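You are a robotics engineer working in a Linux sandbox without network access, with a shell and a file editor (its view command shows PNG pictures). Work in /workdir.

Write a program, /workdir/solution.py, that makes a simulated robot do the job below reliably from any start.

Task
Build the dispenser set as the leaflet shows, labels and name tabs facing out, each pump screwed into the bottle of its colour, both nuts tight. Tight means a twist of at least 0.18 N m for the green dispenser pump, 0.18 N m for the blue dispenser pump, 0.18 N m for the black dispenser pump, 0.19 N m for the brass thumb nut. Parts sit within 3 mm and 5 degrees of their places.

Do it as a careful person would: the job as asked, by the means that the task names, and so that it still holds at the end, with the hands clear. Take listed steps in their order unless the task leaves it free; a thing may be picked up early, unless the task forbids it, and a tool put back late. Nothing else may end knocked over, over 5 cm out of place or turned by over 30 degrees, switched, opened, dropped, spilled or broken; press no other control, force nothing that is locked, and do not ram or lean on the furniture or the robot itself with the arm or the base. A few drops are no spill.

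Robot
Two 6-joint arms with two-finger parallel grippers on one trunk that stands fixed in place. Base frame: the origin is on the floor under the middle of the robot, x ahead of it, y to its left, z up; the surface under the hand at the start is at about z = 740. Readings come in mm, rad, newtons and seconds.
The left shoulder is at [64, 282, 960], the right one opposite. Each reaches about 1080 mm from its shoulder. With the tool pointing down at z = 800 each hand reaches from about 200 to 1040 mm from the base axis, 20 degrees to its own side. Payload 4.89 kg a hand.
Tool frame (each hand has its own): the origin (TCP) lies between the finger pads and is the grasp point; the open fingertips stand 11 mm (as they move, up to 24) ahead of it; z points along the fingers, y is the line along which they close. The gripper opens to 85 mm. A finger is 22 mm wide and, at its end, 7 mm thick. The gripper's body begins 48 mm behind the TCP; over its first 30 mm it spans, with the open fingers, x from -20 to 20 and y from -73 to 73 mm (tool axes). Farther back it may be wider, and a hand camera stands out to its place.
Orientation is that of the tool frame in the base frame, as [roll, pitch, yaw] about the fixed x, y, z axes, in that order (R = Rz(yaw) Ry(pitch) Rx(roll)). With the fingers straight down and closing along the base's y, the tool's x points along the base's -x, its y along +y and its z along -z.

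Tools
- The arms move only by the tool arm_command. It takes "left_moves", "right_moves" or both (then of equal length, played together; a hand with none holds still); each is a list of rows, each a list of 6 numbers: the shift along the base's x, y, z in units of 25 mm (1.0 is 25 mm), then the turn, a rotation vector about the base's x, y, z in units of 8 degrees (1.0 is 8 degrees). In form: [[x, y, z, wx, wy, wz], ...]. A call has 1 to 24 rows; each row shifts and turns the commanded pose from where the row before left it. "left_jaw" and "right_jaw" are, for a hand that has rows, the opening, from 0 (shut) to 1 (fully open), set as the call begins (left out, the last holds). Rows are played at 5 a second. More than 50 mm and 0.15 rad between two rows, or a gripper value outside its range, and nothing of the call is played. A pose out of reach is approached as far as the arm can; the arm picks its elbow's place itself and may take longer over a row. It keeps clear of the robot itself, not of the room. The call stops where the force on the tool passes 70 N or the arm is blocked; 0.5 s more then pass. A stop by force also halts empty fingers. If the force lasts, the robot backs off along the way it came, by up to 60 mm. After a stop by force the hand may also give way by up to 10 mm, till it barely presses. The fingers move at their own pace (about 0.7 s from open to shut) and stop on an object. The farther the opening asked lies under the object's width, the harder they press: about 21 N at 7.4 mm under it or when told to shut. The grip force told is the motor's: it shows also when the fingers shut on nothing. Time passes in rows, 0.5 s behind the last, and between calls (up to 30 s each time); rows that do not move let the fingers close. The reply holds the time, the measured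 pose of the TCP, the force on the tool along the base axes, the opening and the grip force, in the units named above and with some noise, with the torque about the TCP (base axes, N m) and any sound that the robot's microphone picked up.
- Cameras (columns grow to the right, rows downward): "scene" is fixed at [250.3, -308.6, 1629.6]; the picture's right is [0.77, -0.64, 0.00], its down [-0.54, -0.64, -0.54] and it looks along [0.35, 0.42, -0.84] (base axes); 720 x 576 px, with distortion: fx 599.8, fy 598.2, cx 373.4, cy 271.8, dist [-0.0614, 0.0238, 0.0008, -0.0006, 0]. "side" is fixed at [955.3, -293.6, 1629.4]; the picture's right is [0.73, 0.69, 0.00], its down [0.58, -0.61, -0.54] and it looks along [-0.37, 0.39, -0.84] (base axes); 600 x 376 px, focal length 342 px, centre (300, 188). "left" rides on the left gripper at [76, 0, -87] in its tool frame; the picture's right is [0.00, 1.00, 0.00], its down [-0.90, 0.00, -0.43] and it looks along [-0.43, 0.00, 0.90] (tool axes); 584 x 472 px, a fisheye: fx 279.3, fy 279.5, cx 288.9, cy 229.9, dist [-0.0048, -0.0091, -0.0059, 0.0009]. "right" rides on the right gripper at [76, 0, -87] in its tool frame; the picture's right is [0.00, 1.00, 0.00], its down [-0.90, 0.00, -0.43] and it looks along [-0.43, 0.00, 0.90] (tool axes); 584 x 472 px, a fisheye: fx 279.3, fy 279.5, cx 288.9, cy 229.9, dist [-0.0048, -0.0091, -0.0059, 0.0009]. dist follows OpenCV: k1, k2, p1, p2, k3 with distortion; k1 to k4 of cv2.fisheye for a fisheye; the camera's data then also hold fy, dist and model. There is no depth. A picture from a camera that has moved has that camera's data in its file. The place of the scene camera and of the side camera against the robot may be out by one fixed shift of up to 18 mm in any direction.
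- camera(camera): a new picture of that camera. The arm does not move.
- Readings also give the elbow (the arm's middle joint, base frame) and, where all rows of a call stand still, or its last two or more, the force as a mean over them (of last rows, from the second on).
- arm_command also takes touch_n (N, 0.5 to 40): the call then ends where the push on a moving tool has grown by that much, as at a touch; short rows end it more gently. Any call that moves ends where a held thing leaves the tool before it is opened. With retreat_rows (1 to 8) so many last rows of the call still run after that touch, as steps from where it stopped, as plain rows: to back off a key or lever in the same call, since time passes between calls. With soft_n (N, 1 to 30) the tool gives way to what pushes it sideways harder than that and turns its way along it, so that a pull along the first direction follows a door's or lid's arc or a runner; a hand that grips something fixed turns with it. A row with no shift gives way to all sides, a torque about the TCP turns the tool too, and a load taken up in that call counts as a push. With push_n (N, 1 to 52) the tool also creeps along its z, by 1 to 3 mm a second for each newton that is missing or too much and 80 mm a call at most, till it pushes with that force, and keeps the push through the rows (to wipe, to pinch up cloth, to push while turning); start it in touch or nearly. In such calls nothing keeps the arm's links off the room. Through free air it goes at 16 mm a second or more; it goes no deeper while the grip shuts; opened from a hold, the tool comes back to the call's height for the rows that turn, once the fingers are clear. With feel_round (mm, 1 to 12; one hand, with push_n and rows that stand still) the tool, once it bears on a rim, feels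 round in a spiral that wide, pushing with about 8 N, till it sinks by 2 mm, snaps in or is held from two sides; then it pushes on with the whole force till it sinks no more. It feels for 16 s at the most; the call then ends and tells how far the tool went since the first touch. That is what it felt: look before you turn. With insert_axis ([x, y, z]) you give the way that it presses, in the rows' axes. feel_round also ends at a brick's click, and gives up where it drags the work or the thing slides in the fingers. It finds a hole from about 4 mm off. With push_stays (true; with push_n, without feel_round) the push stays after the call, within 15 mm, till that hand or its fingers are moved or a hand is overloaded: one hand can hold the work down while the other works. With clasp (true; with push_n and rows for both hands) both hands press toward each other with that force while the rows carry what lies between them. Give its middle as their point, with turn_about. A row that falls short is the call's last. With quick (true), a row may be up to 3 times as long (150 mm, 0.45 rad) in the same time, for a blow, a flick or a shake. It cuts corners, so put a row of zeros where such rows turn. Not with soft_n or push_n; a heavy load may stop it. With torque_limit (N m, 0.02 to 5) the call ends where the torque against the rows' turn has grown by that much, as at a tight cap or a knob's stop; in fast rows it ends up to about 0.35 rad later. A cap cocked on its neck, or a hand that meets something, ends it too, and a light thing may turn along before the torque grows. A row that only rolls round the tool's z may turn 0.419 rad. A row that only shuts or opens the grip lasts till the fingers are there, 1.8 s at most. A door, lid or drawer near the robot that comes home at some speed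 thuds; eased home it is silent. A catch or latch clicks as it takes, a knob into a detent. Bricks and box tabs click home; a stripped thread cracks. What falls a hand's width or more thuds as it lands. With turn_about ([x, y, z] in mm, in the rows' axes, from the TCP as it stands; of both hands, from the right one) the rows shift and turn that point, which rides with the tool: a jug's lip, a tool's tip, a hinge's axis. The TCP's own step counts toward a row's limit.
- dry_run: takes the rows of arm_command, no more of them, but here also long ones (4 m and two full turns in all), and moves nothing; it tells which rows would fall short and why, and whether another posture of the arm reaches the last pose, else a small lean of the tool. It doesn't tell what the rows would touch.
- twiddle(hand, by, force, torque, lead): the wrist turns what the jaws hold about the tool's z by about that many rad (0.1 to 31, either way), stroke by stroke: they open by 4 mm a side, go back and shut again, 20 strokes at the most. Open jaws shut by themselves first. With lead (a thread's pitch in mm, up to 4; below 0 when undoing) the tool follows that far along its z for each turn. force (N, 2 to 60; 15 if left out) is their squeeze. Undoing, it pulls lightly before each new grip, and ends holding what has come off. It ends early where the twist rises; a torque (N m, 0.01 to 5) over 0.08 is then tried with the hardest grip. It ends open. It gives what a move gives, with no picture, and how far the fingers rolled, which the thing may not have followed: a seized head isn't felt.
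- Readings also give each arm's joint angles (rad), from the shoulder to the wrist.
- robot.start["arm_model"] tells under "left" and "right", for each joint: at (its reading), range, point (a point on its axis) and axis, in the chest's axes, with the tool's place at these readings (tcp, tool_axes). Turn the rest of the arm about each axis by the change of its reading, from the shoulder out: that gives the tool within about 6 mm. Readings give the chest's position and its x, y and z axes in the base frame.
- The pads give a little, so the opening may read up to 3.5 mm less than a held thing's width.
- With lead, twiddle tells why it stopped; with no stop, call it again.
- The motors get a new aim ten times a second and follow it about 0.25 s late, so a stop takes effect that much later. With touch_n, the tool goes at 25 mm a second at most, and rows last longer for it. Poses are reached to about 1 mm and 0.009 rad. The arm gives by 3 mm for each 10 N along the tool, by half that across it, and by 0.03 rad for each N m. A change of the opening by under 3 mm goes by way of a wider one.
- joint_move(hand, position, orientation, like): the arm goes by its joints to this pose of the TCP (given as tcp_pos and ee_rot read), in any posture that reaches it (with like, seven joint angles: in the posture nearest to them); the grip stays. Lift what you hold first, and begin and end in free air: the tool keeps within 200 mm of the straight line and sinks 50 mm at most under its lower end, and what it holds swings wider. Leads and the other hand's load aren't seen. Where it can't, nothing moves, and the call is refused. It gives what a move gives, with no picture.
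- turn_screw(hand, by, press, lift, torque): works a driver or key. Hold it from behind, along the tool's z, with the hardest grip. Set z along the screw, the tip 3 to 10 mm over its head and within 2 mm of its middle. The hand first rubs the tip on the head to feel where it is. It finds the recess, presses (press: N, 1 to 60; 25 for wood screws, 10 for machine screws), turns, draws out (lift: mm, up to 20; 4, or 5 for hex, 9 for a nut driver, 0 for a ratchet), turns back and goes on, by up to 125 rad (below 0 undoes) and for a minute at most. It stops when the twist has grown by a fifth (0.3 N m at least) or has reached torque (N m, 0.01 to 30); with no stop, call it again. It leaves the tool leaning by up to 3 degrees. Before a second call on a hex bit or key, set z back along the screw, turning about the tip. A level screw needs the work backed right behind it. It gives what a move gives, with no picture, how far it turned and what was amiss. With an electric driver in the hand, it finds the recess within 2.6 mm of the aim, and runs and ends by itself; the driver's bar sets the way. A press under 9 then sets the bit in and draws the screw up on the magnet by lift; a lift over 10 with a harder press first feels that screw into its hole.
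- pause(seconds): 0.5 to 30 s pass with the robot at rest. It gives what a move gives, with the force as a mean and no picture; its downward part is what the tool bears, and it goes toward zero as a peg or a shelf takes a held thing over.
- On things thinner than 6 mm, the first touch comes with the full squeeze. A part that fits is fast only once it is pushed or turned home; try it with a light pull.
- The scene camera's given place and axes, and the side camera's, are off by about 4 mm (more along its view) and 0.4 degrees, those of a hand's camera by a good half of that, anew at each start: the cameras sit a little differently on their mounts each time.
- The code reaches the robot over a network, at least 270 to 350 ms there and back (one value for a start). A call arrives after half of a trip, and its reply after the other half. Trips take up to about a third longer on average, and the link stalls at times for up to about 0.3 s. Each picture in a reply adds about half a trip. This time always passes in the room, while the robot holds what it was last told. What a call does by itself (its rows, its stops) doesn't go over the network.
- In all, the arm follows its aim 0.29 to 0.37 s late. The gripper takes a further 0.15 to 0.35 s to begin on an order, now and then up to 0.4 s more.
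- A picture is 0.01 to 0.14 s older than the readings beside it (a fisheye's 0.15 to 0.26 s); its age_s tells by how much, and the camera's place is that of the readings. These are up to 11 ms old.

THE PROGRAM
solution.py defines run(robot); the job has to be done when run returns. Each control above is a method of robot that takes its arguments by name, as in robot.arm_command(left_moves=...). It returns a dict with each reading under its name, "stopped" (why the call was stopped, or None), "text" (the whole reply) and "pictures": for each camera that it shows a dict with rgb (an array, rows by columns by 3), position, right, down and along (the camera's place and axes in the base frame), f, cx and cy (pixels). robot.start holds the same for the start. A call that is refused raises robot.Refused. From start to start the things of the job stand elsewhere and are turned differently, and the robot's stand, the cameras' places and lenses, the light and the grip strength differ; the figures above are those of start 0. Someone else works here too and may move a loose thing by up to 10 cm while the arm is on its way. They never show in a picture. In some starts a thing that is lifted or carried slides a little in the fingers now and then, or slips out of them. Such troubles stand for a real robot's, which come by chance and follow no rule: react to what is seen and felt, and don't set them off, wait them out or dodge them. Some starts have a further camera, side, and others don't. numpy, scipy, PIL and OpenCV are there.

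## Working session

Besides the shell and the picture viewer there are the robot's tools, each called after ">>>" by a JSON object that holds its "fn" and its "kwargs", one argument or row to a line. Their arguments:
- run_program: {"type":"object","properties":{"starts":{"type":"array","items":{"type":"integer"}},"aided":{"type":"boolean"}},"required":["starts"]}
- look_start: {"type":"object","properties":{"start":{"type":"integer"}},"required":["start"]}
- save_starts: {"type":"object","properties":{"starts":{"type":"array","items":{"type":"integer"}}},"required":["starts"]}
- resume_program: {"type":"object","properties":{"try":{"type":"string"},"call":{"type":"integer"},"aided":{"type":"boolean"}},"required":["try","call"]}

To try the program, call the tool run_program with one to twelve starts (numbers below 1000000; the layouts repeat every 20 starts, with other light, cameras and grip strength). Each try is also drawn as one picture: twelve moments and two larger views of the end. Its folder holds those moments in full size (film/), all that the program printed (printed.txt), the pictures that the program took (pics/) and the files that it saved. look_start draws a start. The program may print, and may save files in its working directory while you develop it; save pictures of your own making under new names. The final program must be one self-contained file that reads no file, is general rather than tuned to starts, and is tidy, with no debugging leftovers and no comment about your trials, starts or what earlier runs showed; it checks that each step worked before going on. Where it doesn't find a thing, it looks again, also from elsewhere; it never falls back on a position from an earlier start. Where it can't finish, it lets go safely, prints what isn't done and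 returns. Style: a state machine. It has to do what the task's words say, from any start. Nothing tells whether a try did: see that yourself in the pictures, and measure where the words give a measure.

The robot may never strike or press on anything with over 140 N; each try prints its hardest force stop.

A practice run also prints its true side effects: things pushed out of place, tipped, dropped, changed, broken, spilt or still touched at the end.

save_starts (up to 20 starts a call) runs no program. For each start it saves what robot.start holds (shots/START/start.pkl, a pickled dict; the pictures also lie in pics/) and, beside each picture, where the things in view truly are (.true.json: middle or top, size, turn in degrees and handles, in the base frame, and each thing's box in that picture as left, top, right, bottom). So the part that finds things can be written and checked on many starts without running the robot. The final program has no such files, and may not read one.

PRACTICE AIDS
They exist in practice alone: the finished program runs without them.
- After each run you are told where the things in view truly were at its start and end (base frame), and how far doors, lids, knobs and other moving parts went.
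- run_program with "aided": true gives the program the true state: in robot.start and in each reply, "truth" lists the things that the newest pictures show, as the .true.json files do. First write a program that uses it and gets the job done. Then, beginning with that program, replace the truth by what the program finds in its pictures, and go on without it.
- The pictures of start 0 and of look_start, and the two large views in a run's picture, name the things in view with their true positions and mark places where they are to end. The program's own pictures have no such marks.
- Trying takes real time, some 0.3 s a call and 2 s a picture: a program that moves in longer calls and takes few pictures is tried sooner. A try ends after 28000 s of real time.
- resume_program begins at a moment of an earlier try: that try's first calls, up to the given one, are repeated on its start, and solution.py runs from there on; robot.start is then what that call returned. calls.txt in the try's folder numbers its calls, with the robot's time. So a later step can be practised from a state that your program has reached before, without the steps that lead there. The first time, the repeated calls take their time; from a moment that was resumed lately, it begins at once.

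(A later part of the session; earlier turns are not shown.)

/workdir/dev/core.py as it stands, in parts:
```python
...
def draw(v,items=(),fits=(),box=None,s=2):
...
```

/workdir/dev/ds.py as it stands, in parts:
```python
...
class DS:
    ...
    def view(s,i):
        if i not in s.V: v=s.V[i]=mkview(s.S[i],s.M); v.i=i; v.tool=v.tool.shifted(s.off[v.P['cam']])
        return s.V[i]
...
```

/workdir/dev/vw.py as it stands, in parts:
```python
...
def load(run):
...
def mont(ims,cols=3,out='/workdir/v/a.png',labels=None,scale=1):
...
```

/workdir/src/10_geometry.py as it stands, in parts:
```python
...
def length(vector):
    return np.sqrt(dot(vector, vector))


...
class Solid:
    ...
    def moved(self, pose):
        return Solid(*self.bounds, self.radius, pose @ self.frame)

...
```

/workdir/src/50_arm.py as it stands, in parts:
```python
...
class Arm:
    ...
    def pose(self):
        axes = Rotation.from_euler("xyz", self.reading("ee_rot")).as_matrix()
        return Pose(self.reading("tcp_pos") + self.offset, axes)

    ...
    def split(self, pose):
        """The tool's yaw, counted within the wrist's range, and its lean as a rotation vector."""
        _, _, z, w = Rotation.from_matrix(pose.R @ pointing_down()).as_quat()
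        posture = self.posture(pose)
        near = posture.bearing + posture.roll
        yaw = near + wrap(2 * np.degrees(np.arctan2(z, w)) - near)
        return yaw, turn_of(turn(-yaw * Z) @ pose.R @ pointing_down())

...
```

>>> {"fn": "run_program", "kwargs": {
  "starts": [400,401,403,404,407,409,412,414],
  "aided": true
}}

```text
start 400: the program ran to its end; ended at 2442 s after 1096 calls; force stops 0; side effects: none; picture: runs/017_start400/film.png
truly, at the start (base frame, mm): body wash bottle middle [555.0, 344.0, 804.0], turned 147.0 degrees; green name tab middle [676.0, 257.0, 759.0], turned -114.0 degrees; conditioner bottle middle [835.0, 181.0, 804.0], turned 178.0 degrees; blue name tab middle [713.0, 241.0, 759.0], turned -114.0 degrees; lotion bottle middle [662.0, 379.0, 804.0], turned 29.0 degrees; black name tab middle [639.0, 273.0, 759.0], turned -114.0 degrees; locking bar middle [615.0, -60.0, 756.0], turned -95.0 degrees; drip trough middle [527.0, 10.0, 748.0], turned -88.0 degrees; green dispenser pump middle [794.0, -272.0, 811.0], turned -91.0 degrees; blue dispenser pump middle [654.0, -270.0, 811.0], turned -91.0 degrees; black dispenser pump middle [724.0, -271.0, 811.0], turned -91.0 degrees; brass thumb nut middle [759.0, -187.0, 747.0], turned 107.0 degrees; brass thumb nut middle [522.0, -139.0, 747.0], turned 124.0 degrees; blue dispenser pump head middle [654.0, -275.0, 896.0], slid to -0.0 (shut 0.0, open 11.0); black dispenser pump head middle [724.0, -276.0, 896.0], slid to -0.0 (shut 0.0, open 11.0); tab block middle [676.0, 257.0, 747.0], turned -114.0 degrees
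truly, at the end (base frame, mm): body wash bottle middle [785.0, 71.0, 810.0], turned -90.0 degrees; green name tab middle [708.0, 72.0, 776.0], turned -89.0 degrees; conditioner bottle middle [785.0, 1.0, 810.0], turned -90.0 degrees; blue name tab middle [708.0, -1.0, 776.0], turned -90.0 degrees; lotion bottle middle [786.0, -72.0, 810.0], turned -89.0 degrees; black name tab middle [689.0, 48.0, 754.0], turned -92.0 degrees; locking bar middle [786.0, 1.0, 856.0], turned -90.0 degrees; drip trough middle [739.0, -1.0, 774.0], turned -90.0 degrees; green dispenser pump middle [785.0, 71.0, 822.0], turned 86.0 degrees; blue dispenser pump middle [785.0, 1.0, 822.0], turned 86.0 degrees; black dispenser pump middle [831.0, -173.0, 754.0], turned 156.0 degrees; brass thumb nut middle [785.0, 128.0, 871.0], turned -123.0 degrees; brass thumb nut middle [787.0, -128.0, 871.0], turned 123.0 degrees; grid frame middle [565.0, -655.0, 754.0], turned -90.0 degrees; card reader middle [545.0, 510.0, 747.0], turned -94.0 degrees; frame rest middle [565.0, -655.0, 746.0], turned -90.0 degrees
truly, parts that move: blue dispenser pump head slides from 0 (shut) to 11 (open) mm: -0 at the start, -0 to -0 on the way, -0 at the end; black dispenser pump head slides from 0 (shut) to 11 (open) mm: -0 at the start, -0 to -0 on the way, -0 at the end; green dispenser pump head slides from 0 (shut) to 11 (open) mm: -0 at the start, -0 to -0 on the way, -0 at the end
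#194 PLACE: DROP green bottle
#327 PLACE: DROP left nut
#423 PLACE: DROP black pump
#536 FIND: the black pump is nowhere to be seen
SKIP black pump
#551 PLACE: DROP blue pump
#692 PLACE: DROP green pump
#788 PLACE: DROP drip trough
#818 PICK: the fingers met something over the drip trough
#906 PLACE: DROP black name tab
#933 PICK: the black name tab is not where it was
#950 PICK: the black name tab is not where it was
#967 PICK: the black name tab is not where it was
#984 PICK: the black name tab is not where it was
#1001 PICK: the black name tab is not where it was
SKIP black name tab
#1043 PLACE: DROP green name tab
The dispenser set is built.
calls 1096 real 2445 cpu 202

start 401: the program ran to its end; ended at 1774 s after 774 calls; force stops 0; side effects: none; picture: runs/017_start401/film.png
truly, at the start (base frame, mm): body wash bottle middle [362.0, 115.0, 804.0], turned -117.0 degrees; green name tab middle [501.0, 217.0, 759.0], turned -104.0 degrees; conditioner bottle middle [691.0, 212.0, 804.0], turned -123.0 degrees; blue name tab middle [539.0, 208.0, 759.0], turned -104.0 degrees; lotion bottle middle [514.0, 315.0, 804.0], turned -3.0 degrees; black name tab middle [462.0, 227.0, 759.0], turned -104.0 degrees; locking bar middle [520.0, -2.0, 756.0], turned -82.0 degrees; drip trough middle [433.0, -3.0, 748.0], turned -91.0 degrees; green dispenser pump middle [680.0, -326.0, 811.0], turned -89.0 degrees; blue dispenser pump middle [540.0, -328.0, 811.0], turned -89.0 degrees; black dispenser pump middle [610.0, -327.0, 811.0], turned -89.0 degrees; brass thumb nut middle [431.0, -328.0, 747.0], turned -21.0 degrees; brass thumb nut middle [512.0, -229.0, 747.0], turned -96.0 degrees; blue dispenser pump head middle [540.0, -333.0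, 896.0], slid to -0.0 (shut 0.0, open 11.0); black dispenser pump head middle [610.0, -332.0, 896.0], slid to -0.0 (shut 0.0, open 11.0); green dispenser pump head middle [680.0, -331.0, 896.0], slid to -0.0 (shut 0.0, open 11.0)
truly, at the end (base frame, mm): body wash bottle middle [484.0, 145.0, 19.0], turned -54.0 degrees; green name tab middle [608.0, 72.0, 776.0], turned -90.0 degrees; conditioner bottle middle [686.0, -1.0, 810.0], turned -91.0 degrees; blue name tab middle [607.0, 0.0, 776.0], turned -89.0 degrees; lotion bottle middle [685.0, -72.0, 810.0], turned -91.0 degrees; black name tab middle [462.0, 226.0, 759.0], turned -104.0 degrees; locking bar middle [685.0, -1.0, 856.0], turned -90.0 degrees; drip trough middle [638.0, -1.0, 774.0], turned -90.0 degrees; green dispenser pump middle [680.0, -326.0, 811.0], turned -89.0 degrees; blue dispenser pump middle [686.0, -1.0, 822.0], turned 86.0 degrees; black dispenser pump middle [685.0, -72.0, 822.0], turned 86.0 degrees; brass thumb nut middle [685.0, -128.0, 871.0], turned -7.0 degrees; brass thumb nut middle [685.0, 128.0, 871.0], turned -62.0 degrees; grid frame middle [465.0, -655.0, 754.0], turned -90.0 degrees; frame rest middle [465.0, -655.0, 746.0], turned -90.0 degrees; card reader middle [445.0, 510.0, 747.0], turned -94.0 degrees
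truly, parts that move: blue dispenser pump head slides from 0 (shut) to 11 (open) mm: -0 at the start, -0 to -0 on the way, -0 at the end; black dispenser pump head slides from 0 (shut) to 11 (open) mm: -0 at the start, -0 to -0 on the way, -0 at the end; green dispenser pump head slides from 0 (shut) to 11 (open) mm: -0 at the start, -0 to -0 on the way, -0 at the end
#161 PLACE: DROP green bottle
#252 FIND: the green bottle is nowhere to be seen
SKIP green bottle
#267 PLACE: DROP locking bar
#336 PLACE: DROP left nut
#389 PLACE: DROP right nut
#499 PLACE: DROP drip trough
#526 PICK: the drip trough is not where it was
#542 PICK: the drip trough is not where it was
#636 PLACE: DROP black name tab
#664 PICK: the black name tab is not where it was
#682 PICK: the black name tab is not where it was
#696 PICK: no hand can take the black name tab
#715 PICK: the black name tab is not where it was
SKIP black name tab
The dispenser set is built.
calls 774 real 1762 cpu 140

start 403: the program ran to its end; ended at 2150 s after 986 calls; force stops 0; side effects: none; picture: runs/017_start403/film.png
truly, at the start (base frame, mm): body wash bottle middle [613.0, 441.0, 804.0], turned -28.0 degrees; green name tab middle [575.0, 301.0, 759.0], turned -86.0 degrees; conditioner bottle middle [832.0, 434.0, 804.0], turned -37.0 degrees; blue name tab middle [614.0, 304.0, 759.0], turned -86.0 degrees; lotion bottle middle [737.0, 445.0, 804.0], turned 17.0 degrees; black name tab middle [535.0, 299.0, 759.0], turned -86.0 degrees; locking bar middle [644.0, 87.0, 756.0], turned -90.0 degrees; drip trough middle [563.0, 78.0, 748.0], turned -90.0 degrees; green dispenser pump middle [793.0, -164.0, 811.0], turned -90.0 degrees; blue dispenser pump middle [653.0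, -165.0, 811.0], turned -90.0 degrees; black dispenser pump middle [723.0, -165.0, 811.0], turned -90.0 degrees; brass thumb nut middle [525.0, -171.0, 747.0], turned -2.0 degrees; brass thumb nut middle [544.0, -72.0, 747.0], turned 74.0 degrees; blue dispenser pump head middle [653.0, -171.0, 896.0], slid to -0.0 (shut 0.0, open 11.0); black dispenser pump head middle [723.0, -170.0, 896.0], slid to -0.0 (shut 0.0, open 11.0); green dispenser pump head middle [793.0, -169.0, 896.0], slid to -0.0 (shut 0.0, open 11.0)
truly, at the end (base frame, mm): body wash bottle middle [786.0, 171.0, 810.0], turned -91.0 degrees; green name tab middle [707.0, 173.0, 776.0], turned -91.0 degrees; conditioner bottle middle [639.0, 215.0, 771.0], turned 160.0 degrees; blue name tab middle [707.0, 101.0, 776.0], turned -89.0 degrees; lotion bottle middle [785.0, 27.0, 810.0], turned -89.0 degrees; black name tab middle [707.0, 27.0, 776.0], turned -90.0 degrees; locking bar middle [785.0, 100.0, 856.0], turned -90.0 degrees; drip trough middle [738.0, 101.0, 774.0], turned -90.0 degrees; green dispenser pump middle [786.0, 171.0, 822.0], turned 85.0 degrees; blue dispenser pump middle [653.0, -165.0, 811.0], turned -90.0 degrees; black dispenser pump middle [785.0, 27.0, 822.0], turned 86.0 degrees; brass thumb nut middle [785.0, -28.0, 871.0], turned 47.0 degrees; brass thumb nut middle [785.0, 228.0, 871.0], turned 112.0 degrees; card reader middle [545.0, 610.0, 747.0], turned -94.0 degrees; grid frame middle [565.0, -555.0, 754.0], turned -90.0 degrees; frame rest middle [565.0, -555.0, 746.0], turned -90.0 degrees
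truly, parts that move: blue dispenser pump head slides from 0 (shut) to 11 (open) mm: -0 at the start, -0 to -0 on the way, -0 at the end; black dispenser pump head slides from 0 (shut) to 11 (open) mm: -0 at the start, -0 to -0 on the way, -0 at the end; green dispenser pump head slides from 0 (shut) to 11 (open) mm: -0 at the start, -0 to -0 on the way, -0 at the end
#85 PLACE: DROP black bottle
#108 PICK: no hand can take the black bottle
#231 PLACE: DROP blue bottle
#254 PICK: no hand can take the blue bottle
#266 PICK: no hand can take the blue bottle
#278 PICK: no hand can take the blue bottle
SKIP blue bottle
#301 PLACE: the left arm was stopped in row 9 (left hand): the held thing left the tool
#324 PICK: no hand can take the green bottle
#336 PICK: no hand can take the green bottle
#517 PLACE: DROP right nut
#550 PLACE: the right arm was stopped in row 18 (right hand): the held thing left the tool
#624 PICK: the green pump is not where it was
#650 PLACE: DROP green pump
#746 PLACE: DROP drip trough
#835 PICK: the blue name tab is not where it was
#850 PICK: the blue name tab is not where it was
#906 PLACE: DROP blue name tab
The dispenser set is built.
calls 986 real 2282 cpu 165

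start 404: the program ran to its end; ended at 1898 s after 861 calls; force stops 0; side effects: disp nut1 on the floor; picture: runs/017_start404/film.png
truly, at the start (base frame, mm): body wash bottle middle [666.0, 340.0, 804.0], turned 13.0 degrees; green name tab middle [547.0, 351.0, 759.0], turned -76.0 degrees; conditioner bottle middle [753.0, 424.0, 804.0], turned -57.0 degrees; blue name tab middle [585.0, 361.0, 759.0], turned -76.0 degrees; lotion bottle middle [420.0, 447.0, 804.0], turned -22.0 degrees; black name tab middle [508.0, 341.0, 759.0], turned -76.0 degrees; locking bar middle [515.0, 91.0, 756.0], turned -82.0 degrees; drip trough middle [413.0, 132.0, 748.0], turned -95.0 degrees; green dispenser pump middle [652.0, -158.0, 811.0], turned -92.0 degrees; blue dispenser pump middle [512.0, -152.0, 811.0], turned -92.0 degrees; black dispenser pump middle [582.0, -155.0, 811.0], turned -92.0 degrees; brass thumb nut middle [424.0, -52.0, 747.0], turned 116.0 degrees; brass thumb nut middle [395.0, -112.0, 747.0], turned 2.0 degrees; black dispenser pump head middle [582.0, -160.0, 896.0], slid to -0.0 (shut 0.0, open 11.0); blue dispenser pump head middle [512.0, -157.0, 896.0], slid to -0.0 (shut 0.0, open 11.0); green dispenser pump head middle [652.0, -163.0, 896.0], slid to -0.0 (shut 0.0, open 11.0)
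truly, at the end (base frame, mm): body wash bottle middle [684.0, 172.0, 810.0], turned -91.0 degrees; green name tab middle [607.0, 172.0, 776.0], turned -91.0 degrees; conditioner bottle middle [684.0, 99.0, 810.0], turned -90.0 degrees; blue name tab middle [607.0, 100.0, 776.0], turned -90.0 degrees; lotion bottle middle [685.0, 28.0, 810.0], turned -90.0 degrees; black name tab middle [525.0, 283.0, 761.0], turned -80.0 degrees; locking bar middle [685.0, 100.0, 856.0], turned -90.0 degrees; drip trough middle [637.0, 100.0, 774.0], turned -90.0 degrees; green dispenser pump middle [684.0, 172.0, 822.0], turned 86.0 degrees; blue dispenser pump middle [684.0, 99.0, 822.0], turned 86.0 degrees; black dispenser pump middle [680.0, -91.0, 765.0], turned -154.0 degrees; brass thumb nut middle [277.0, 267.0, 7.0], turned 77.0 degrees; brass thumb nut middle [685.0, -28.0, 871.0], turned -2.0 degrees; grid frame middle [465.0, -555.0, 754.0], turned -90.0 degrees; card reader middle [445.0, 610.0, 747.0], turned -94.0 degrees; frame rest middle [465.0, -555.0, 746.0], turned -90.0 degrees
truly, parts that move: black dispenser pump head slides from 0 (shut) to 11 (open) mm: -0 at the start, -0 to -0 on the way, -0 at the end; blue dispenser pump head slides from 0 (shut) to 11 (open) mm: -0 at the start, -0 to -0 on the way, -0 at the end; green dispenser pump head slides from 0 (shut) to 11 (open) mm: -0 at the start, -0 to -0 on the way, -0 at the end
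#163 PLACE: DROP green bottle
#234 PLACE: DROP locking bar
#307 PLACE: the left arm was stopped in row 13 (left hand): the held thing left the tool
#396 FIND: the left nut is nowhere to be seen
SKIP left nut
#438 PLACE: DROP black pump
#572 FIND: the black pump is nowhere to be seen
SKIP black pump
#680 PLACE: DROP black name tab
#706 PICK: the black name tab is not where it was
#722 PICK: the black name tab is not where it was
#744 PICK: the fingers did not close on the black name tab
#771 PICK: the fingers did not close on the black name tab
#793 PICK: the fingers did not close on the black name tab
SKIP black name tab
The dispenser set is built.
calls 861 real 1830 cpu 151

start 407: the program ran to its end; ended at 1579 s after 714 calls; force stops 0; side effects: sw switch4 was pushed out of place; picture: runs/017_start407/film.png
truly, at the start (base frame, mm): body wash bottle middle [740.0, 246.0, 804.0], turned -8.0 degrees; green name tab middle [557.0, 123.0, 759.0], turned -95.0 degrees; conditioner bottle middle [647.0, 218.0, 804.0], turned 74.0 degrees; blue name tab middle [597.0, 120.0, 759.0], turned -95.0 degrees; lotion bottle middle [899.0, 260.0, 804.0], turned -154.0 degrees; black name tab middle [517.0, 126.0, 759.0], turned -95.0 degrees; locking bar middle [642.0, -90.0, 756.0], turned -92.0 degrees; drip trough middle [532.0, -99.0, 748.0], turned 98.0 degrees; green dispenser pump middle [838.0, -373.0, 811.0], turned -90.0 degrees; blue dispenser pump middle [698.0, -375.0, 811.0], turned -90.0 degrees; black dispenser pump middle [768.0, -374.0, 811.0], turned -90.0 degrees; brass thumb nut middle [649.0, -490.0, 747.0], turned 63.0 degrees; brass thumb nut middle [751.0, -480.0, 747.0], turned -153.0 degrees; blue dispenser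 pump head middle [698.0, -380.0, 896.0], slid to -0.0 (shut 0.0, open 11.0); black dispenser pump head middle [768.0, -379.0, 896.0], slid to -0.0 (shut 0.0, open 11.0); green dispenser pump head middle [838.0, -379.0, 896.0], slid to -0.0 (shut 0.0, open 11.0)
truly, at the end (base frame, mm): body wash bottle middle [785.0, -27.0, 810.0], turned -89.0 degrees; green name tab middle [589.0, 46.0, 767.0], turned 177.0 degrees; conditioner bottle middle [784.0, -100.0, 810.0], turned -87.0 degrees; blue name tab middle [707.0, -100.0, 776.0], turned -89.0 degrees; lotion bottle middle [785.0, -171.0, 810.0], turned -91.0 degrees; black name tab middle [707.0, -172.0, 776.0], turned -90.0 degrees; locking bar middle [784.0, -99.0, 856.0], turned -90.0 degrees; drip trough middle [737.0, -100.0, 774.0], turned 90.0 degrees; green dispenser pump middle [785.0, -27.0, 822.0], turned 86.0 degrees; blue dispenser pump middle [784.0, -100.0, 822.0], turned 86.0 degrees; black dispenser pump middle [785.0, -171.0, 822.0], turned 86.0 degrees; brass thumb nut middle [785.0, -228.0, 871.0], turned 79.0 degrees; brass thumb nut middle [785.0, 28.0, 871.0], turned -138.0 degrees; lock cover middle [560.0, 710.0, 754.0], turned -89.0 degrees; switch module middle [590.0, -580.0, 757.0], turned -87.0 degrees; grid frame middle [565.0, -755.0, 754.0], turned -90.0 degrees
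truly, parts that move: blue dispenser pump head slides from 0 (shut) to 11 (open) mm: -0 at the start, -0 to -0 on the way, -0 at the end; black dispenser pump head slides from 0 (shut) to 11 (open) mm: -0 at the start, -0 to -0 on the way, -0 at the end; green dispenser pump head slides from 0 (shut) to 11 (open) mm: -0 at the start, -0 to -0 on the way, -0 at the end
#193 PLACE: DROP green bottle
#325 PLACE: DROP left nut
#526 PLACE: DROP blue name tab
#662 PLACE: DROP green name tab
#685 PICK: no hand can take the green name tab
#697 PICK: no hand can take the green name tab
#709 PICK: no hand can take the green name tab
SKIP green name tab
The dispenser set is built.
calls 714 real 1570 cpu 92

start 409: the program ran to its end; ended at 2424 s after 1108 calls; force stops 0; side effects: none; picture: runs/017_start409/film.png
truly, at the start (base frame, mm): body wash bottle middle [661.0, 370.0, 804.0], turned -1.0 degrees; green name tab middle [395.0, 252.0, 759.0], turned -95.0 degrees; conditioner bottle middle [534.0, 359.0, 804.0], turned -172.0 degrees; blue name tab middle [435.0, 248.0, 759.0], turned -95.0 degrees; lotion bottle middle [622.0, 275.0, 804.0], turned 107.0 degrees; black name tab middle [355.0, 256.0, 759.0], turned -95.0 degrees; locking bar middle [465.0, 44.0, 756.0], turned -88.0 degrees; drip trough middle [360.0, 40.0, 748.0], turned -88.0 degrees; green dispenser pump middle [619.0, -228.0, 811.0], turned -87.0 degrees; blue dispenser pump middle [479.0, -236.0, 811.0], turned -87.0 degrees; black dispenser pump middle [549.0, -232.0, 811.0], turned -87.0 degrees; brass thumb nut middle [566.0, -132.0, 747.0], turned 177.0 degrees; brass thumb nut middle [463.0, -147.0, 747.0], turned 78.0 degrees; black dispenser pump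 head middle [549.0, -237.0, 896.0], slid to -0.0 (shut 0.0, open 11.0); green dispenser pump head middle [619.0, -234.0, 896.0], slid to -0.0 (shut 0.0, open 11.0); blue dispenser pump head middle [480.0, -241.0, 896.0], slid to -0.0 (shut 0.0, open 11.0)
truly, at the end (base frame, mm): body wash bottle middle [635.0, 122.0, 810.0], turned -89.0 degrees; green name tab middle [395.0, 252.0, 759.0], turned -95.0 degrees; conditioner bottle middle [635.0, 50.0, 810.0], turned -89.0 degrees; blue name tab middle [435.0, 248.0, 759.0], turned -95.0 degrees; lotion bottle middle [384.0, -193.0, 759.0], turned -166.0 degrees; black name tab middle [355.0, 256.0, 759.0], turned -95.0 degrees; locking bar middle [634.0, 50.0, 856.0], turned -90.0 degrees; drip trough middle [360.0, 40.0, 748.0], turned -88.0 degrees; green dispenser pump middle [533.0, -254.0, 811.0], turned -46.0 degrees; blue dispenser pump middle [472.0, -96.0, 761.0], turned -89.0 degrees; black dispenser pump middle [468.0, -286.0, 811.0], turned -89.0 degrees; brass thumb nut middle [635.0, 178.0, 871.0], turned -114.0 degrees; brass thumb nut middle [635.0, -78.0, 871.0], turned 81.0 degrees; grid frame middle [415.0, -605.0, 754.0], turned -90.0 degrees; card reader middle [395.0, 560.0, 747.0], turned -94.0 degrees; frame rest middle [415.0, -605.0, 746.0], turned -90.0 degrees
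truly, parts that move: black dispenser pump head slides from 0 (shut) to 11 (open) mm: -0 at the start, -0 to -0 on the way, -0 at the end; green dispenser pump head slides from 0 (shut) to 11 (open) mm: -0 at the start, -0 to -0 on the way, -0 at the end; blue dispenser pump head slides from 0 (shut) to 11 (open) mm: -0 at the start, -0 to -0 on the way, -0 at the end
#87 PLACE: DROP black bottle
#340 PICK: no hand can take the black bottle
#390 PICK: no hand can take the black bottle
#407 PICK: the black bottle is not where it was
SKIP black bottle
#618 PLACE: DROP left nut
#675 PLACE: DROP right nut
#732 PLACE: DROP blue pump
#793 SET_DOWN: the blue pump can't be set down here
#824 SET_DOWN: the blue pump can't be set down here
#855 SET_DOWN: the blue pump can't be set down here
#886 SET_DOWN: the blue pump can't be set down here
#917 SET_DOWN: the blue pump can't be set down here
#948 SET_DOWN: the blue pump can't be set down here
#979 SET_DOWN: the blue pump can't be set down here
#1010 SET_DOWN: the blue pump can't be set down here
#1041 SET_DOWN: the blue pump can't be set down here
#1072 SET_DOWN: the blue pump can't be set down here
END: the blue pump can't be set down here
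Not done: blue pump, green pump, drip trough, black name tab, blue name tab, green name tab.
calls 1108 real 2750 cpu 173

start 412: the program ran to its end; ended at 2358 s after 1026 calls; force stops 0; side effects: none; picture: runs/017_start412/film.png
truly, at the start (base frame, mm): body wash bottle middle [812.0, 179.0, 804.0], turned 113.0 degrees; green name tab middle [656.0, 161.0, 759.0], turned -97.0 degrees; conditioner bottle middle [828.0, 265.0, 804.0], turned -172.0 degrees; blue name tab middle [696.0, 157.0, 759.0], turned -97.0 degrees; lotion bottle middle [600.0, 289.0, 804.0], turned -99.0 degrees; black name tab middle [616.0, 166.0, 759.0], turned -97.0 degrees; locking bar middle [659.0, -116.0, 756.0], turned -88.0 degrees; drip trough middle [566.0, -36.0, 748.0], turned -95.0 degrees; green dispenser pump middle [842.0, -329.0, 811.0], turned -91.0 degrees; blue dispenser pump middle [702.0, -326.0, 811.0], turned -91.0 degrees; black dispenser pump middle [772.0, -328.0, 811.0], turned -91.0 degrees; brass thumb nut middle [569.0, -193.0, 747.0], turned 52.0 degrees; brass thumb nut middle [755.0, -242.0, 747.0], turned -161.0 degrees; blue dispenser pump head middle [702.0, -332.0, 896.0], slid to -0.0 (shut 0.0, open 11.0); black dispenser pump head middle [772.0, -333.0, 896.0], slid to -0.0 (shut 0.0, open 11.0); green dispenser pump head middle [842.0, -334.0, 896.0], slid to -0.0 (shut 0.0, open 11.0)
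truly, at the end (base frame, mm): body wash bottle middle [836.0, 21.0, 810.0], turned -89.0 degrees; green name tab middle [757.0, 22.0, 776.0], turned -90.0 degrees; conditioner bottle middle [786.0, 260.0, 764.0], turned -92.0 degrees; blue name tab middle [758.0, -50.0, 776.0], turned -90.0 degrees; lotion bottle middle [836.0, -123.0, 810.0], turned -92.0 degrees; black name tab middle [757.0, -122.0, 776.0], turned -90.0 degrees; locking bar middle [836.0, -49.0, 856.0], turned -90.0 degrees; drip trough middle [788.0, -51.0, 774.0], turned -90.0 degrees; green dispenser pump middle [836.0, 21.0, 822.0], turned 86.0 degrees; blue dispenser pump middle [702.0, -326.0, 811.0], turned -91.0 degrees; black dispenser pump middle [836.0, -123.0, 822.0], turned 86.0 degrees; brass thumb nut middle [836.0, -178.0, 871.0], turned -150.0 degrees; brass thumb nut middle [835.0, 78.0, 871.0], turned 58.0 degrees; grid frame middle [615.0, -705.0, 754.0], turned -90.0 degrees; card reader middle [595.0, 460.0, 747.0], turned -94.0 degrees; switch module middle [640.0, -530.0, 757.0], turned -87.0 degrees
truly, parts that move: blue dispenser pump head slides from 0 (shut) to 11 (open) mm: -0 at the start, -0 to -0 on the way, -0 at the end; black dispenser pump head slides from 0 (shut) to 11 (open) mm: -0 at the start, -0 to -0 on the way, -0 at the end; green dispenser pump head slides from 0 (shut) to 11 (open) mm: -0 at the start, -0 to -0 on the way, -0 at the end
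#129 PLACE: DROP blue bottle
#153 PICK: no hand can take the blue bottle
#166 PICK: no hand can take the blue bottle
#179 PICK: no hand can take the blue bottle
SKIP blue bottle
#232 PLACE: the right arm was stopped in row 8 (right hand): the held thing left the tool
#309 PLACE: DROP left nut
#339 PICK: the left nut is not where it was
#377 PICK: the left nut is not where it was
#415 PICK: the left nut is not where it was
#558 PLACE: DROP right nut
#586 PICK: the fingers met something over the right nut
#640 PICK: the right nut is not where it was
#722 PICK: the right arm was stopped in row 10 (right hand): the held thing left the tool
#808 PICK: the drip trough is not where it was
#836 PLACE: DROP drip trough
#907 PLACE: DROP black name tab
The dispenser set is built.
calls 1026 real 2283 cpu 175

start 414: the program ran to its end; ended at 2558 s after 1174 calls; force stops 0; side effects: none; picture: runs/017_start414/film.png
truly, at the start (base frame, mm): body wash bottle middle [723.0, 188.0, 804.0], turned -1.0 degrees; green name tab middle [464.0, 79.0, 759.0], turned -94.0 degrees; conditioner bottle middle [606.0, 221.0, 804.0], turned 111.0 degrees; blue name tab middle [504.0, 77.0, 759.0], turned -94.0 degrees; lotion bottle middle [681.0, 96.0, 804.0], turned -2.0 degrees; black name tab middle [424.0, 82.0, 759.0], turned -94.0 degrees; locking bar middle [473.0, -151.0, 756.0], turned -91.0 degrees; drip trough middle [371.0, -102.0, 748.0], turned -99.0 degrees; green dispenser pump middle [661.0, -380.0, 811.0], turned -90.0 degrees; blue dispenser pump middle [521.0, -379.0, 811.0], turned -90.0 degrees; black dispenser pump middle [591.0, -379.0, 811.0], turned -90.0 degrees; brass thumb nut middle [348.0, -433.0, 747.0], turned 93.0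 degrees; brass thumb nut middle [526.0, -507.0, 747.0], turned -162.0 degrees; black dispenser pump head middle [591.0, -385.0, 896.0], slid to -0.0 (shut 0.0, open 11.0); green dispenser pump head middle [661.0, -385.0, 896.0], slid to -0.0 (shut 0.0, open 11.0); blue dispenser pump head middle [521.0, -384.0, 896.0], slid to -0.0 (shut 0.0, open 11.0)
truly, at the end (base frame, mm): body wash bottle middle [636.0, -28.0, 810.0], turned -90.0 degrees; green name tab middle [375.0, -100.0, 742.0], turned -90.0 degrees; conditioner bottle middle [634.0, -101.0, 810.0], turned -88.0 degrees; blue name tab middle [557.0, -99.0, 776.0], turned -90.0 degrees; lotion bottle middle [636.0, -171.0, 810.0], turned -90.0 degrees; black name tab middle [557.0, -172.0, 776.0], turned -90.0 degrees; locking bar middle [634.0, -100.0, 856.0], turned -90.0 degrees; drip trough middle [587.0, -99.0, 774.0], turned -90.0 degrees; green dispenser pump middle [636.0, -28.0, 822.0], turned 90.0 degrees; blue dispenser pump middle [634.0, -101.0, 822.0], turned 87.0 degrees; black dispenser pump middle [636.0, -171.0, 822.0], turned 86.0 degrees; brass thumb nut middle [635.0, 28.0, 871.0], turned 142.0 degrees; brass thumb nut middle [635.0, -228.0, 871.0], turned -115.0 degrees; switch module middle [440.0, -580.0, 757.0], turned -87.0 degrees; switch module middle [525.0, -570.0, 757.0], turned -90.0 degrees; switch module middle [525.0, -630.0, 757.0], turned -93.0 degrees
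truly, parts that move: black dispenser pump head slides from 0 (shut) to 11 (open) mm: -0 at the start, -0 to -0 on the way, -0 at the end; green dispenser pump head slides from 0 (shut) to 11 (open) mm: -0 at the start, -0 to -0 on the way, -0 at the end; blue dispenser pump head slides from 0 (shut) to 11 (open) mm: -0 at the start, -0 to -0 on the way, -0 at the end
#122 PLACE: DROP blue bottle
#266 PLACE: DROP green bottle
#409 PLACE: DROP left nut
#537 PLACE: DROP right nut
#610 PLACE: DROP blue pump
#637 PICK: the blue pump is not where it was
#719 PLACE: DROP green pump
#812 PICK: the fingers met something over the green pump
#994 PLACE: DROP blue name tab
#1053 PLACE: DROP green name tab
#1112 PICK: the left hand has no clear way
#1126 PICK: the left hand has no clear way
#1140 PICK: the left hand has no clear way
#1154 PICK: the left hand has no clear way
#1168 PICK: the left hand has no clear way
SKIP green name tab
The dispenser set is built.
calls 1174 real 2603 cpu 222
```

```bash
cd /workdir && cat > dev/bl <<'EOF'
#!/bin/bash
/workdir/dev/rng $1 $2 $3 $4 400 | grep -E "TRUE|TRANSFER|SETBACK|DROP|STOP" | sed -E 's/([0-9]{2})\.[0-9]([],\ ])/\1\2/g; s/\{touch_n.*\} //; s/ name tab/ tab/; s/TRUE/T/; s/ n [0-9]+//; s/TRANSFER/TR/' | cut -c1-${5:-160}
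EOF
chmod +x dev/bl; dev/bl 017 409 87 410 | grep -v held | sed 's/black bottle //'
```

```text
#87 SETBACK DROP black bottle
#109 guess q 0.13 0.14 [603,240,758] -160 t90 | T ([582,300,739] -161 t0,90)
#120 measure q 0.91 0.96 [603,240,758] -160 t90 | T ([582,300,739] -161 t0,90)
#125 over q 1.00 1.00 [603,240,758] -160 t90 | T ([582,300,739] -161 t0,90)
#127 TR right w 49 tool [583,298,769] 108 t150 to [374,-311,758] 179 t90 tool [374,-250,769] 89 t150.0
#134 r 13 [373,-251,769] [1.569] w 48 g43 F [-0.2,0.3,1.2] STOP13 
#146 guess q 0.97 0.98 [373,-312,758] -180 t89 | T ([374,-248,739] 180 t0,90)
#157 measure q 0.93 0.95 [374,-311,758] -179 t90 | T ([374,-248,739] 180 t0,90)
#161 over q 0.93 0.93 [374,-311,758] -179 t90 | T ([374,-248,739] 180 t0,90)
#165 TR right w 49 tool [375,-252,767] 87 t135 to [374,-311,758] 179 t90 tool [374,-252,767] 89 t135.0
#171 r 12 [375,-254,767] [1.573] w 48 g43 F [0.8,-1.4,1.7] STOP12 
#183 guess q 0.97 0.98 [375,-312,758] 180 t89 | T ([377,-250,739] 180 t0,90)
#194 measure q 0.93 0.95 [377,-313,758] -179 t90 | T ([377,-250,739] 180 t0,90)
#198 over q 0.95 0.95 [376,-313,758] -179 t90 | T ([377,-250,739] 180 t0,90)
#202 TR right w 49 tool [377,-254,767] 89 t135 to [374,-311,758] 179 t90 tool [374,-252,767] 89 t135.0
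#208 r 13 [375,-252,767] [1.565] w 48 g43 F [0.3,-0.1,1.4] STOP13 
#220 guess q 0.95 0.98 [375,-310,758] 179 t89 | T ([376,-247,739] -180 t0,90)
#231 measure q 0.93 0.95 [376,-310,758] -179 t90 | T ([376,-247,739] -180 t0,90)
#235 over q 0.95 0.95 [375,-310,758] -179 t90 | T ([376,-247,739] -180 t0,90)
#239 TR right w 49 tool [376,-251,768] 88 t135 to [374,-311,758] 179 t90 tool [374,-252,767] 89 t135.0
#245 r 12 [376,-255,767] [1.566] w 48 g43 F [0.3,0.4,1.6] STOP12 
#257 guess q 0.94 0.98 [376,-313,758] 179 t89 | T ([377,-249,739] -180 t0,90)
#268 measure q 0.92 0.94 [378,-312,758] -179 t90 | T ([377,-249,739] -180 t0,90)
#272 over q 0.95 0.95 [377,-312,758] -179 t90 | T ([377,-249,739] -180 t0,90)
#275 TR right w 49 tool [377,-253,767] 89 t135 to [374,-311,758] 179 t90 tool [374,-252,767] 89 t135.0
#281 r 13 [374,-254,768] [1.569] w 48 g44 F [0.8,0.4,0.4] STOP13 
#293 guess q 0.98 0.98 [374,-311,758] 179 t89 | T ([374,-249,739] 179 t0,90)
#304 measure q 0.94 0.95 [373,-312,758] 179 t90 | T ([374,-249,739] 179 t0,90)
#308 over q 0.93 0.93 [373,-312,758] 179 t90 | T ([374,-249,739] 179 t0,90)
#311 TR right w 49 tool [374,-253,768] 87 t135 to [374,-311,758] 179 t90 tool [374,-252,767] 89 t135.0
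#317 r 13 [376,-253,768] [1.572] w 48 g43 F [-0.5,0.2,1.8] STOP13 
#329 guess q 0.98 0.98 [375,-311,758] 179 t89 | T ([376,-248,739] 180 t0,90)
#340 measure q 0.94 0.95 [376,-311,758] -179 t90 | T ([376,-248,739] 180 t0,90)
#340 SETBACK no hand can take the black bottle
#343 guess q 0.94 0.95 [376,-311,758] -179 t90 | T ([376,-248,739] 180 t0,90)
#353 measure q 0.93 0.95 [376,-311,758] 180 t90 | T ([376,-248,739] 180 t0,90)
#357 over q 0.93 0.93 [375,-311,758] 179 t90 | T ([376,-248,739] 180 t0,90)
#361 TR right w 49 tool [376,-252,768] 88 t135 to [374,-311,758] 179 t90 tool [374,-252,767] 89 t135.0
#367 r 12 [376,-253,767] [1.571] w 48 g43 F [-0.6,-0.1,2.7] STOP12 
#379 guess q 0.97 0.97 [376,-311,758] 179 t89 | T ([377,-248,739] 179 t0,90)
#390 measure q 0.94 0.95 [376,-311,758] 179 t90 | T ([377,-248,739] 179 t0,90)
#390 SETBACK no hand can take the black bottle
#393 guess q 0.94 0.95 [376,-311,758] 179 t90 | T ([377,-248,739] 179 t0,90)
#403 measure q 0.92 0.94 [376,-311,758] 179 t90 | T ([377,-248,739] 179 t0,90)
#407 over-miss q 0.00 0.00 [376,-311,758] 179 t90 | T ([387,-191,739] -180 t0,90)
#407 SETBACK the is not where it was
#410 guess q 0.00 0.00 blue bottle [534,359,739] 11 t0.0 | T ([522,433,739] -170 t0,90)
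```

```bash
cd /workdir && cat > dev/moved.py <<'EOF'
"""When did things move? moved.py RUN START filter"""
import pickle,sys,numpy as np
f=open(f'/workdir/runs/{sys.argv[1]}_start{sys.argv[2]}/meta.pkl','rb'); last={}
while f.peek(1):
    P=pickle.load(f)
    for t in P['truth'] or ():
        n=t['name']
        if 'head' in n or 'module' in n or 'nut' in n or not any(k in n for k in sys.argv[3:]): continue
        c=np.array(t['centre'])
        if n in last and np.linalg.norm(c-last[n][1])>4: print(n,last[n][0],last[n][1],'->',P['n'],c,t.get('yaw'),t.get('tilt'),P['tag'])
        last[n]=(P['n'],c)
EOF
python3 dev/moved.py 017 409 "green disp" "black disp" rack | dev/cl; dev/rng 017 409 403 407; dev/bl 017 409 732 830 | sed 's/blue pump //' | head -24
```

```text
green dispenser pump 759 [ 619. -228. 811.] -> 767 [ 534. -246. 811.] -44 0 SET_DOWN blue pump
black dispenser pump 759 [ 549. -232. 811.] -> 767 [ 475. -282. 811.] -74 0 SET_DOWN blue pump
black dispenser pump 767 [ 475. -282. 811.] -> 798 [ 469. -281. 811.] -79 0 SET_DOWN blue pump
#403 shot 94 right FIND black bottle
#403 measure q 0.92 0.94 n 132 black bottle [376.6,-311.3,758.8] 179.5 t90.0 | TRUE ([377,-248,739] 179.0 t0,90)
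#403 STATE PICK black bottle 907.0 915 101
#404 r 24 {jaw: 0.68} [378.3,-251.7,903.6] [1.934] w 58.2 g0 F [-0.3,0.3,0] 
#405 r 6 {jaw: 0.68} [377.8,-253.3,817.8] [1.564] w 58.2 g0 F [-0.1,-0.3,-0.7] 
#407 shot 95 right PICK black bottle
#407 over-miss q 0.00 0.00 n 44 black bottle [376.6,-311.3,758.8] 179.5 t90.0 | TRUE ([387,-191,739] -180.0 t0,90)
#407 SETBACK the black bottle is not where it was
#407 STATE RECOVER black bottle 925.2 932 107
#732 SETBACK DROP blue pump
#746 guess q 0.24 0.25 [502,-209,869] -3.4 t66 | T ([476,-240,916] -2.0 t0,66)
#756 measure q 0.04 0.05 [502,-210,868] -1.1 t65 | T ([476,-240,916] -2.0 t0,66)
#759 over q 0.87 0.87 [502,-210,868] -0.9 t65 | T ([476,-240,916] -2.0 t0,66)
#762 TR left w 28 tool [517,-190,884] -169 t125 to [479,-235,854] -86 t0.0 tool [478,-231,883] 93 t168.0
#767 held q 0.49 0.49 [479,-236,986] -86 t0.2 | T ([482,-255,988] -86 t0,20)
#769 l 24 [479,-231,999] [1.639] w 28 g43 F [0.1,-0.1,0.2] STOP2 
#771 l 24 [472,-231,999] [1.637] w 28 g43 F [1.2,0.8,0.8] STOP3 
#773 l 24 [478,-237,999] [1.634] w 28 g43 F [-0.3,-0.5,0.7] STOP3 
#775 l 24 [478,-226,1000] [1.637] w 28 g43 F [-0.1,-0.6,1.1] STOP2 
#777 l 24 [484,-231,984] [1.637] w 28 g43 F [-0.9,0.6,1.4] STOP5 
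#779 l 24 [473,-237,1000] [1.643] w 28 g43 F [0.4,0,-0.2] STOP3 
#781 l 24 [473,-225,994] [1.638] w 28 g43 F [-0.1,-1,1.1] STOP4 
#783 l 24 [483,-236,980] [1.629] w 28 g43 F [-0.5,1.1,0.8] STOP7 
#785 l 24 [483,-226,980] [1.637] w 28 g44 F [0.4,0.5,0.7] STOP6 
#787 l 24 [466,-232,998] [1.637] w 28 g43 F [0.6,0.1,0.4] STOP3 
#789 l 24 [479,-240,980] [1.637] w 28 g44 F [0.1,0,1.3] STOP6 
#791 l 24 [478,-221,980] [1.639] w 28 g43 F [0.5,-0.3,0.2] STOP7 
#793 l 24 [489,-231,979] [1.637] w 28 g44 F [0.5,0,1.6] STOP6 
#793 SETBACK the cant be set down here
#798 held q 0.40 0.40 [479,-235,986] -86 t0.2 | T ([482,-258,992] -86 t0,26)
#800 l 24 [479,-232,980] [1.637] w 28 g44 F [1.9,-0.2,-0.6] STOP7 
#802 l 24 [472,-230,994] [1.637] w 28 g43 F [-0.1,0,0.1] STOP3 
#804 l 24 [478,-237,979] [1.637] w 28 g43 F [-1.5,-0.2,1.4] STOP7 
```

```bash
cd /workdir && dev/rng 017 409 757 767 | grep -v -E "shot|TRUE"; cat > dev/sh.py <<'EOF'
"""sh.py cols scale RUN:START:CALL[:name:halfwidth] ... : the last shot by that call"""
from ds import *
ims=[];L=[];D={}
for a in sys.argv[3:]:
    r,s,n,*x=a.split(':'); d=D.get((r,s)) or D.setdefault((r,s),DS(f'{r}_start{s}'))
    v=d.view([i for i,P in enumerate(d.S) if P['n']<=int(n)][-1])
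    if x:
        t=[t for t in v.P['truth'] if x[0].replace('_',' ') in t['name'] and 'head' not in t['name']]; c=min((np.array(t['centre']) for t in t),key=lambda c:length(c-v.pose.at(200*Z))) if t else v.pose.at(200*Z)
        im=cv2.resize(draw(v,box=(c,int(x[1])),s=1),(int(float(sys.argv[2])),)*2,interpolation=cv2.INTER_CUBIC)
    else: im=draw(v,s=1); im=cv2.resize(im,None,fx=float(sys.argv[2])/472,fy=float(sys.argv[2])/472)
    ims.append(im); L.append(f'{s}:{v.P["n"]}')
mont(ims,int(sys.argv[1]),labels=L)
EOF
python3 dev/sh.py 4 300 017:409:750:blue_disp:150 017:409:753:blue_disp:150 017:409:756:blue_disp:150 017:409:767:blue_disp:200 017:400:933:black_name:90 017:401:664:black_name:90 017:404:706:black_name:90 017:407:682:green_name:90 017:403:251:conditioner:150 017:412:150:conditioner:150 017:414:1109:green_name:150 017:412:339:nut:90
```

```text
#757 l 17 {jaw: 0.48} [504,-173.8,933.5] [-2.95] w 40.7 g0 F [0.1,0.2,-0.4] 
#760 l 2 [508.6,-178.5,920.8] [-2.95] w 40.7 g0 F [-0.4,0.6,0.2] 
#761 l 9 {touch_n: 4} [519.2,-191,883.8] [-2.95] w 40.7 g0 F [0.4,-0.1,-0.2] 
#762 l 3 [517.4,-190.6,883.7] [-2.95] w 40.7 g0 F [-0.7,0.7,0.7] 
#762 TRANSFER left w 28 tool [517.4,-190.7,884.1] -169.2 t125.0 to [479.1,-235.4,854.7] -86.2 t0.0 tool [478.8,-231.2,883.2] 93.8 t168.0
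#763 l 3 {jaw: 0.0} [517.4,-190.6,883.8] [-2.95] w 28.0 g43 F [0.03,0.08,0.63] 
#764 l 13 [517.6,-190.2,1018.5] [-2.956] w 28.0 g44 F [-0.3,0.4,0.5] 
#764 STATE SET_DOWN blue pump 1738.2 1706 161
#765 l 21 [479.4,-233,1014.7] [1.641] w 28.0 g44 F [-0.3,-0.1,1.4] 
#767 HOLDFIT [ 3. 0.46 -2.73 1.02 -8.92 -0.3 ] EXP [479.6,-236.9,986.3] -86.0 t0.2
```

View /workdir/v/a.png

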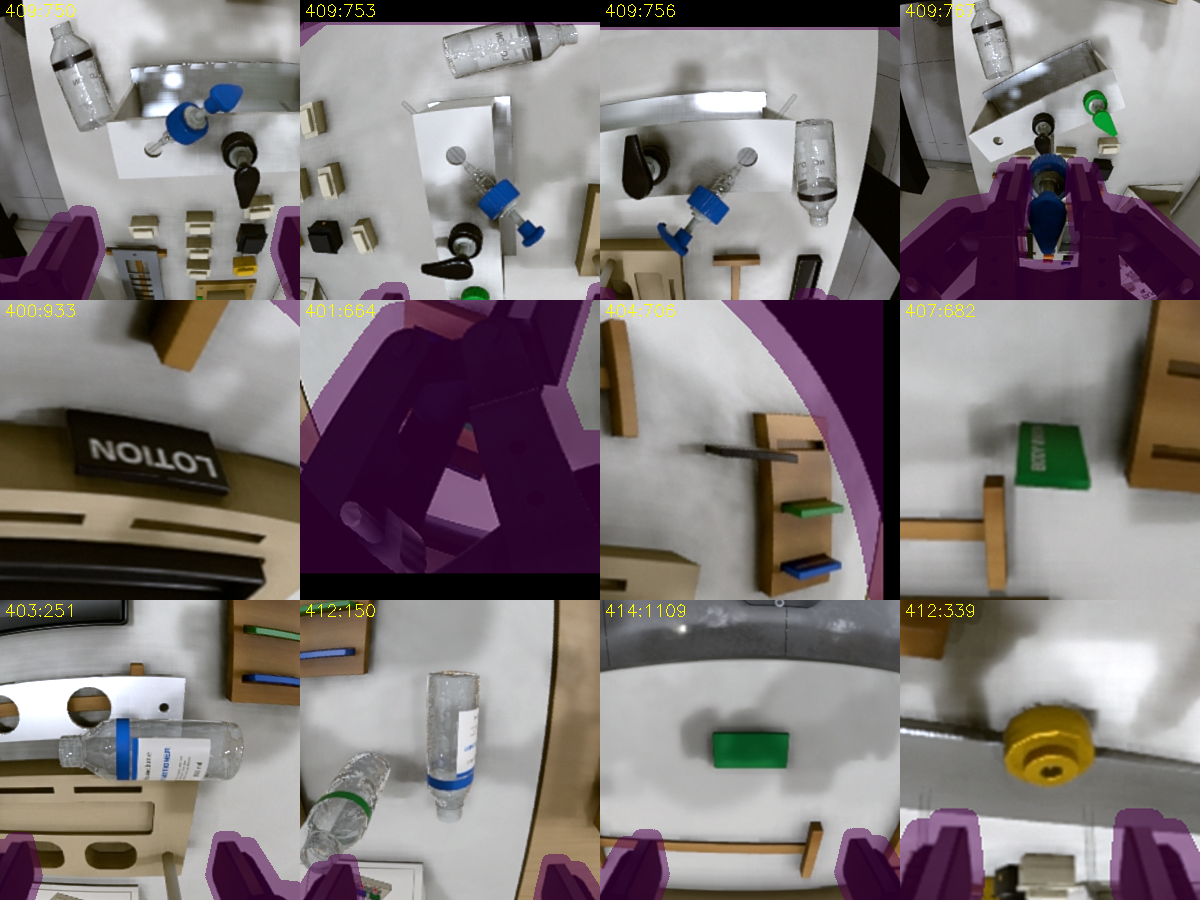

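```bash
cd /workdir && for a in "400 906 934" "401 636 665" "404 680 745" "403 231 254" "412 129 153" "414 1053 1112" "412 309 420" "403 301 360" "403 85 125"; do echo "== $a"; dev/bl 017 $a 150 | grep -v -E "DROP|guess|held|STOP" | sed -E 's/(black|blue|green|left) (tab|bottle|nut) //'; done
```

```text
== 400 906 934
#930 measure q 0.23 0.31 [720,-12,824] -89 t176 | T ([689,48,740] -92 t0,0)
#933 over-miss q 0.17 0.17 [720,-12,824] -89 t176 | T ([689,48,740] -92 t0,0)
#933 SETBACK the is not where it was
== 401 636 665
#659 measure q 0.21 0.32 [631,61,800] 89 t37 | T ([461,226,745] -104 t0,4)
#664 over-miss q 0.36 0.36 [631,61,800] 89 t37 | T ([461,226,745] -104 t0,4)
#664 SETBACK the is not where it was
== 404 680 745
#703 measure q 0.17 0.20 [622,80,812] -89 t0.0 | T ([525,283,740] -80 t0,17)
#706 over-miss q 0.52 0.52 [622,80,812] -89 t0.0 | T ([525,283,740] -80 t0,17)
#706 SETBACK the is not where it was
#718 measure q 0.22 0.25 [621,54,788] 89 t0.0 | T ([525,283,740] -80 t0,17)
#722 over-miss q 0.52 0.52 [621,54,788] 89 t0.0 | T ([525,283,740] -80 t0,17)
#722 SETBACK the is not where it was
#735 measure q 0.72 0.78 [621,77,786] 89 t0.0 | T ([525,283,740] -80 t0,17)
#740 over q 0.66 0.66 [620,76,786] 90 t0.0 | T ([525,283,740] -80 t0,17)
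#743 TR right w 54 tool [617,77,820] 179 t165 to [454,100,739] -90 t0.0 tool [458,100,772] -0.1 t165.0
#744 SETBACK the fingers did not close on the black tab
== 403 231 254
#254 measure q 0.96 0.98 [669,267,776] -180 t90 | T ([670,204,751] 180 t0,90)
#254 SETBACK no hand can take the blue bottle
== 412 129 153
#153 measure q 0.97 1.00 [722,262,762] -92 t90 | T ([786,260,735] -92 t0,90)
#153 SETBACK no hand can take the blue bottle
== 414 1053 1112
#1076 measure q 0.26 0.37 [513,-9.1,742] -88 t90 | T ([500,-9,740] -89 t0,90)
#1080 over q 1.00 1.00 [513,-8.8,742] -88 t90 | T ([500,-9,740] -89 t0,90)
#1084 TR left w 28 tool [499,-9.4,764] 91 t179 to [388,-99,742] -90 t90 tool [374,-99,764] 90 t180.0
#1103 set q 0.86 0.92 [635,-171,745] -88 t0.3 | T ([636,-171,746] -90 t0,0)
#1103 set q 0.81 0.86 [635,-100,745] -87 t0.7 | T ([634,-101,746] -88 t0,0)
#1103 set q 0.77 0.85 [635,-27,745] -91 t0.4 | T ([636,-28,746] -90 t0,0)
#1112 measure q 0.20 0.21 [388,-100,742] -90 t90 | T ([375,-100,740] -90 t0,90)
#1112 over-miss q 0.20 0.21 [388,-100,742] -90 t90 | T ([375,-100,740] -90 t0,90)
#1112 SETBACK the left hand has no clear way
== 412 309 420
#334 measure q 0.66 0.99 [731,-272,757] 179 t180 | T ([733,-272,739] 69 t0,166)
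#339 over-miss q 0.50 0.50 [731,-272,757] -70 t180 | T ([733,-272,739] 69 t0,166)
#339 SETBACK the is not where it was
#350 measure q 0.44 0.44 None | T ([733,-272,739] 69 t0,166)
#372 measure q 0.08 0.12 [731,-273,757] -0.0 t180 | T ([733,-272,739] 69 t0,166)
#377 over-miss q 0.48 0.48 [731,-273,757] -70 t180 | T ([733,-272,739] 69 t0,166)
#377 SETBACK the is not where it was
#388 measure q 0.46 0.46 None | T ([733,-272,739] 69 t0,166)
#410 measure q 0.09 0.13 [731,-272,757] 179 t180 | T ([733,-272,739] 69 t0,166)
#415 over-miss q 0.45 0.45 [731,-272,757] -70 t180 | T ([733,-272,739] 69 t0,166)
#415 SETBACK the is not where it was
== 403 301 360
#324 measure q 0.95 0.95 [599,401,758] -62 t90 | T ([543,372,739] -62 t0,90)
#324 SETBACK no hand can take the green bottle
#336 measure q 0.94 0.95 [599,401,758] -62 t90 | T ([543,372,739] -62 t0,90)
#336 SETBACK no hand can take the green bottle
#348 measure q 0.96 0.98 [598,402,758] -61 t90 | T ([543,372,739] -62 t0,90)
#351 over q 0.98 0.98 [599,401,758] -62 t90 | T ([543,372,739] -62 t0,90)
#354 TR left w 49 tool [542,371,771] -151 t165 to [749,295,758] -135 t90 tool [703,341,771] 135 t165.0
== 403 85 125
#108 measure q 0.69 0.85 [751,414,758] 136 t90 | T ([796,461,739] 136 t0,90)
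#108 SETBACK no hand can take the black bottle
#120 measure q 0.84 0.86 [835,428,739] -35 t0.0 | T ([836,429,740] -36 t0,0)
#124 over q 0.73 0.73 [835,428,739] -35 t0.0 | T ([836,429,740] -36 t0,0)
```

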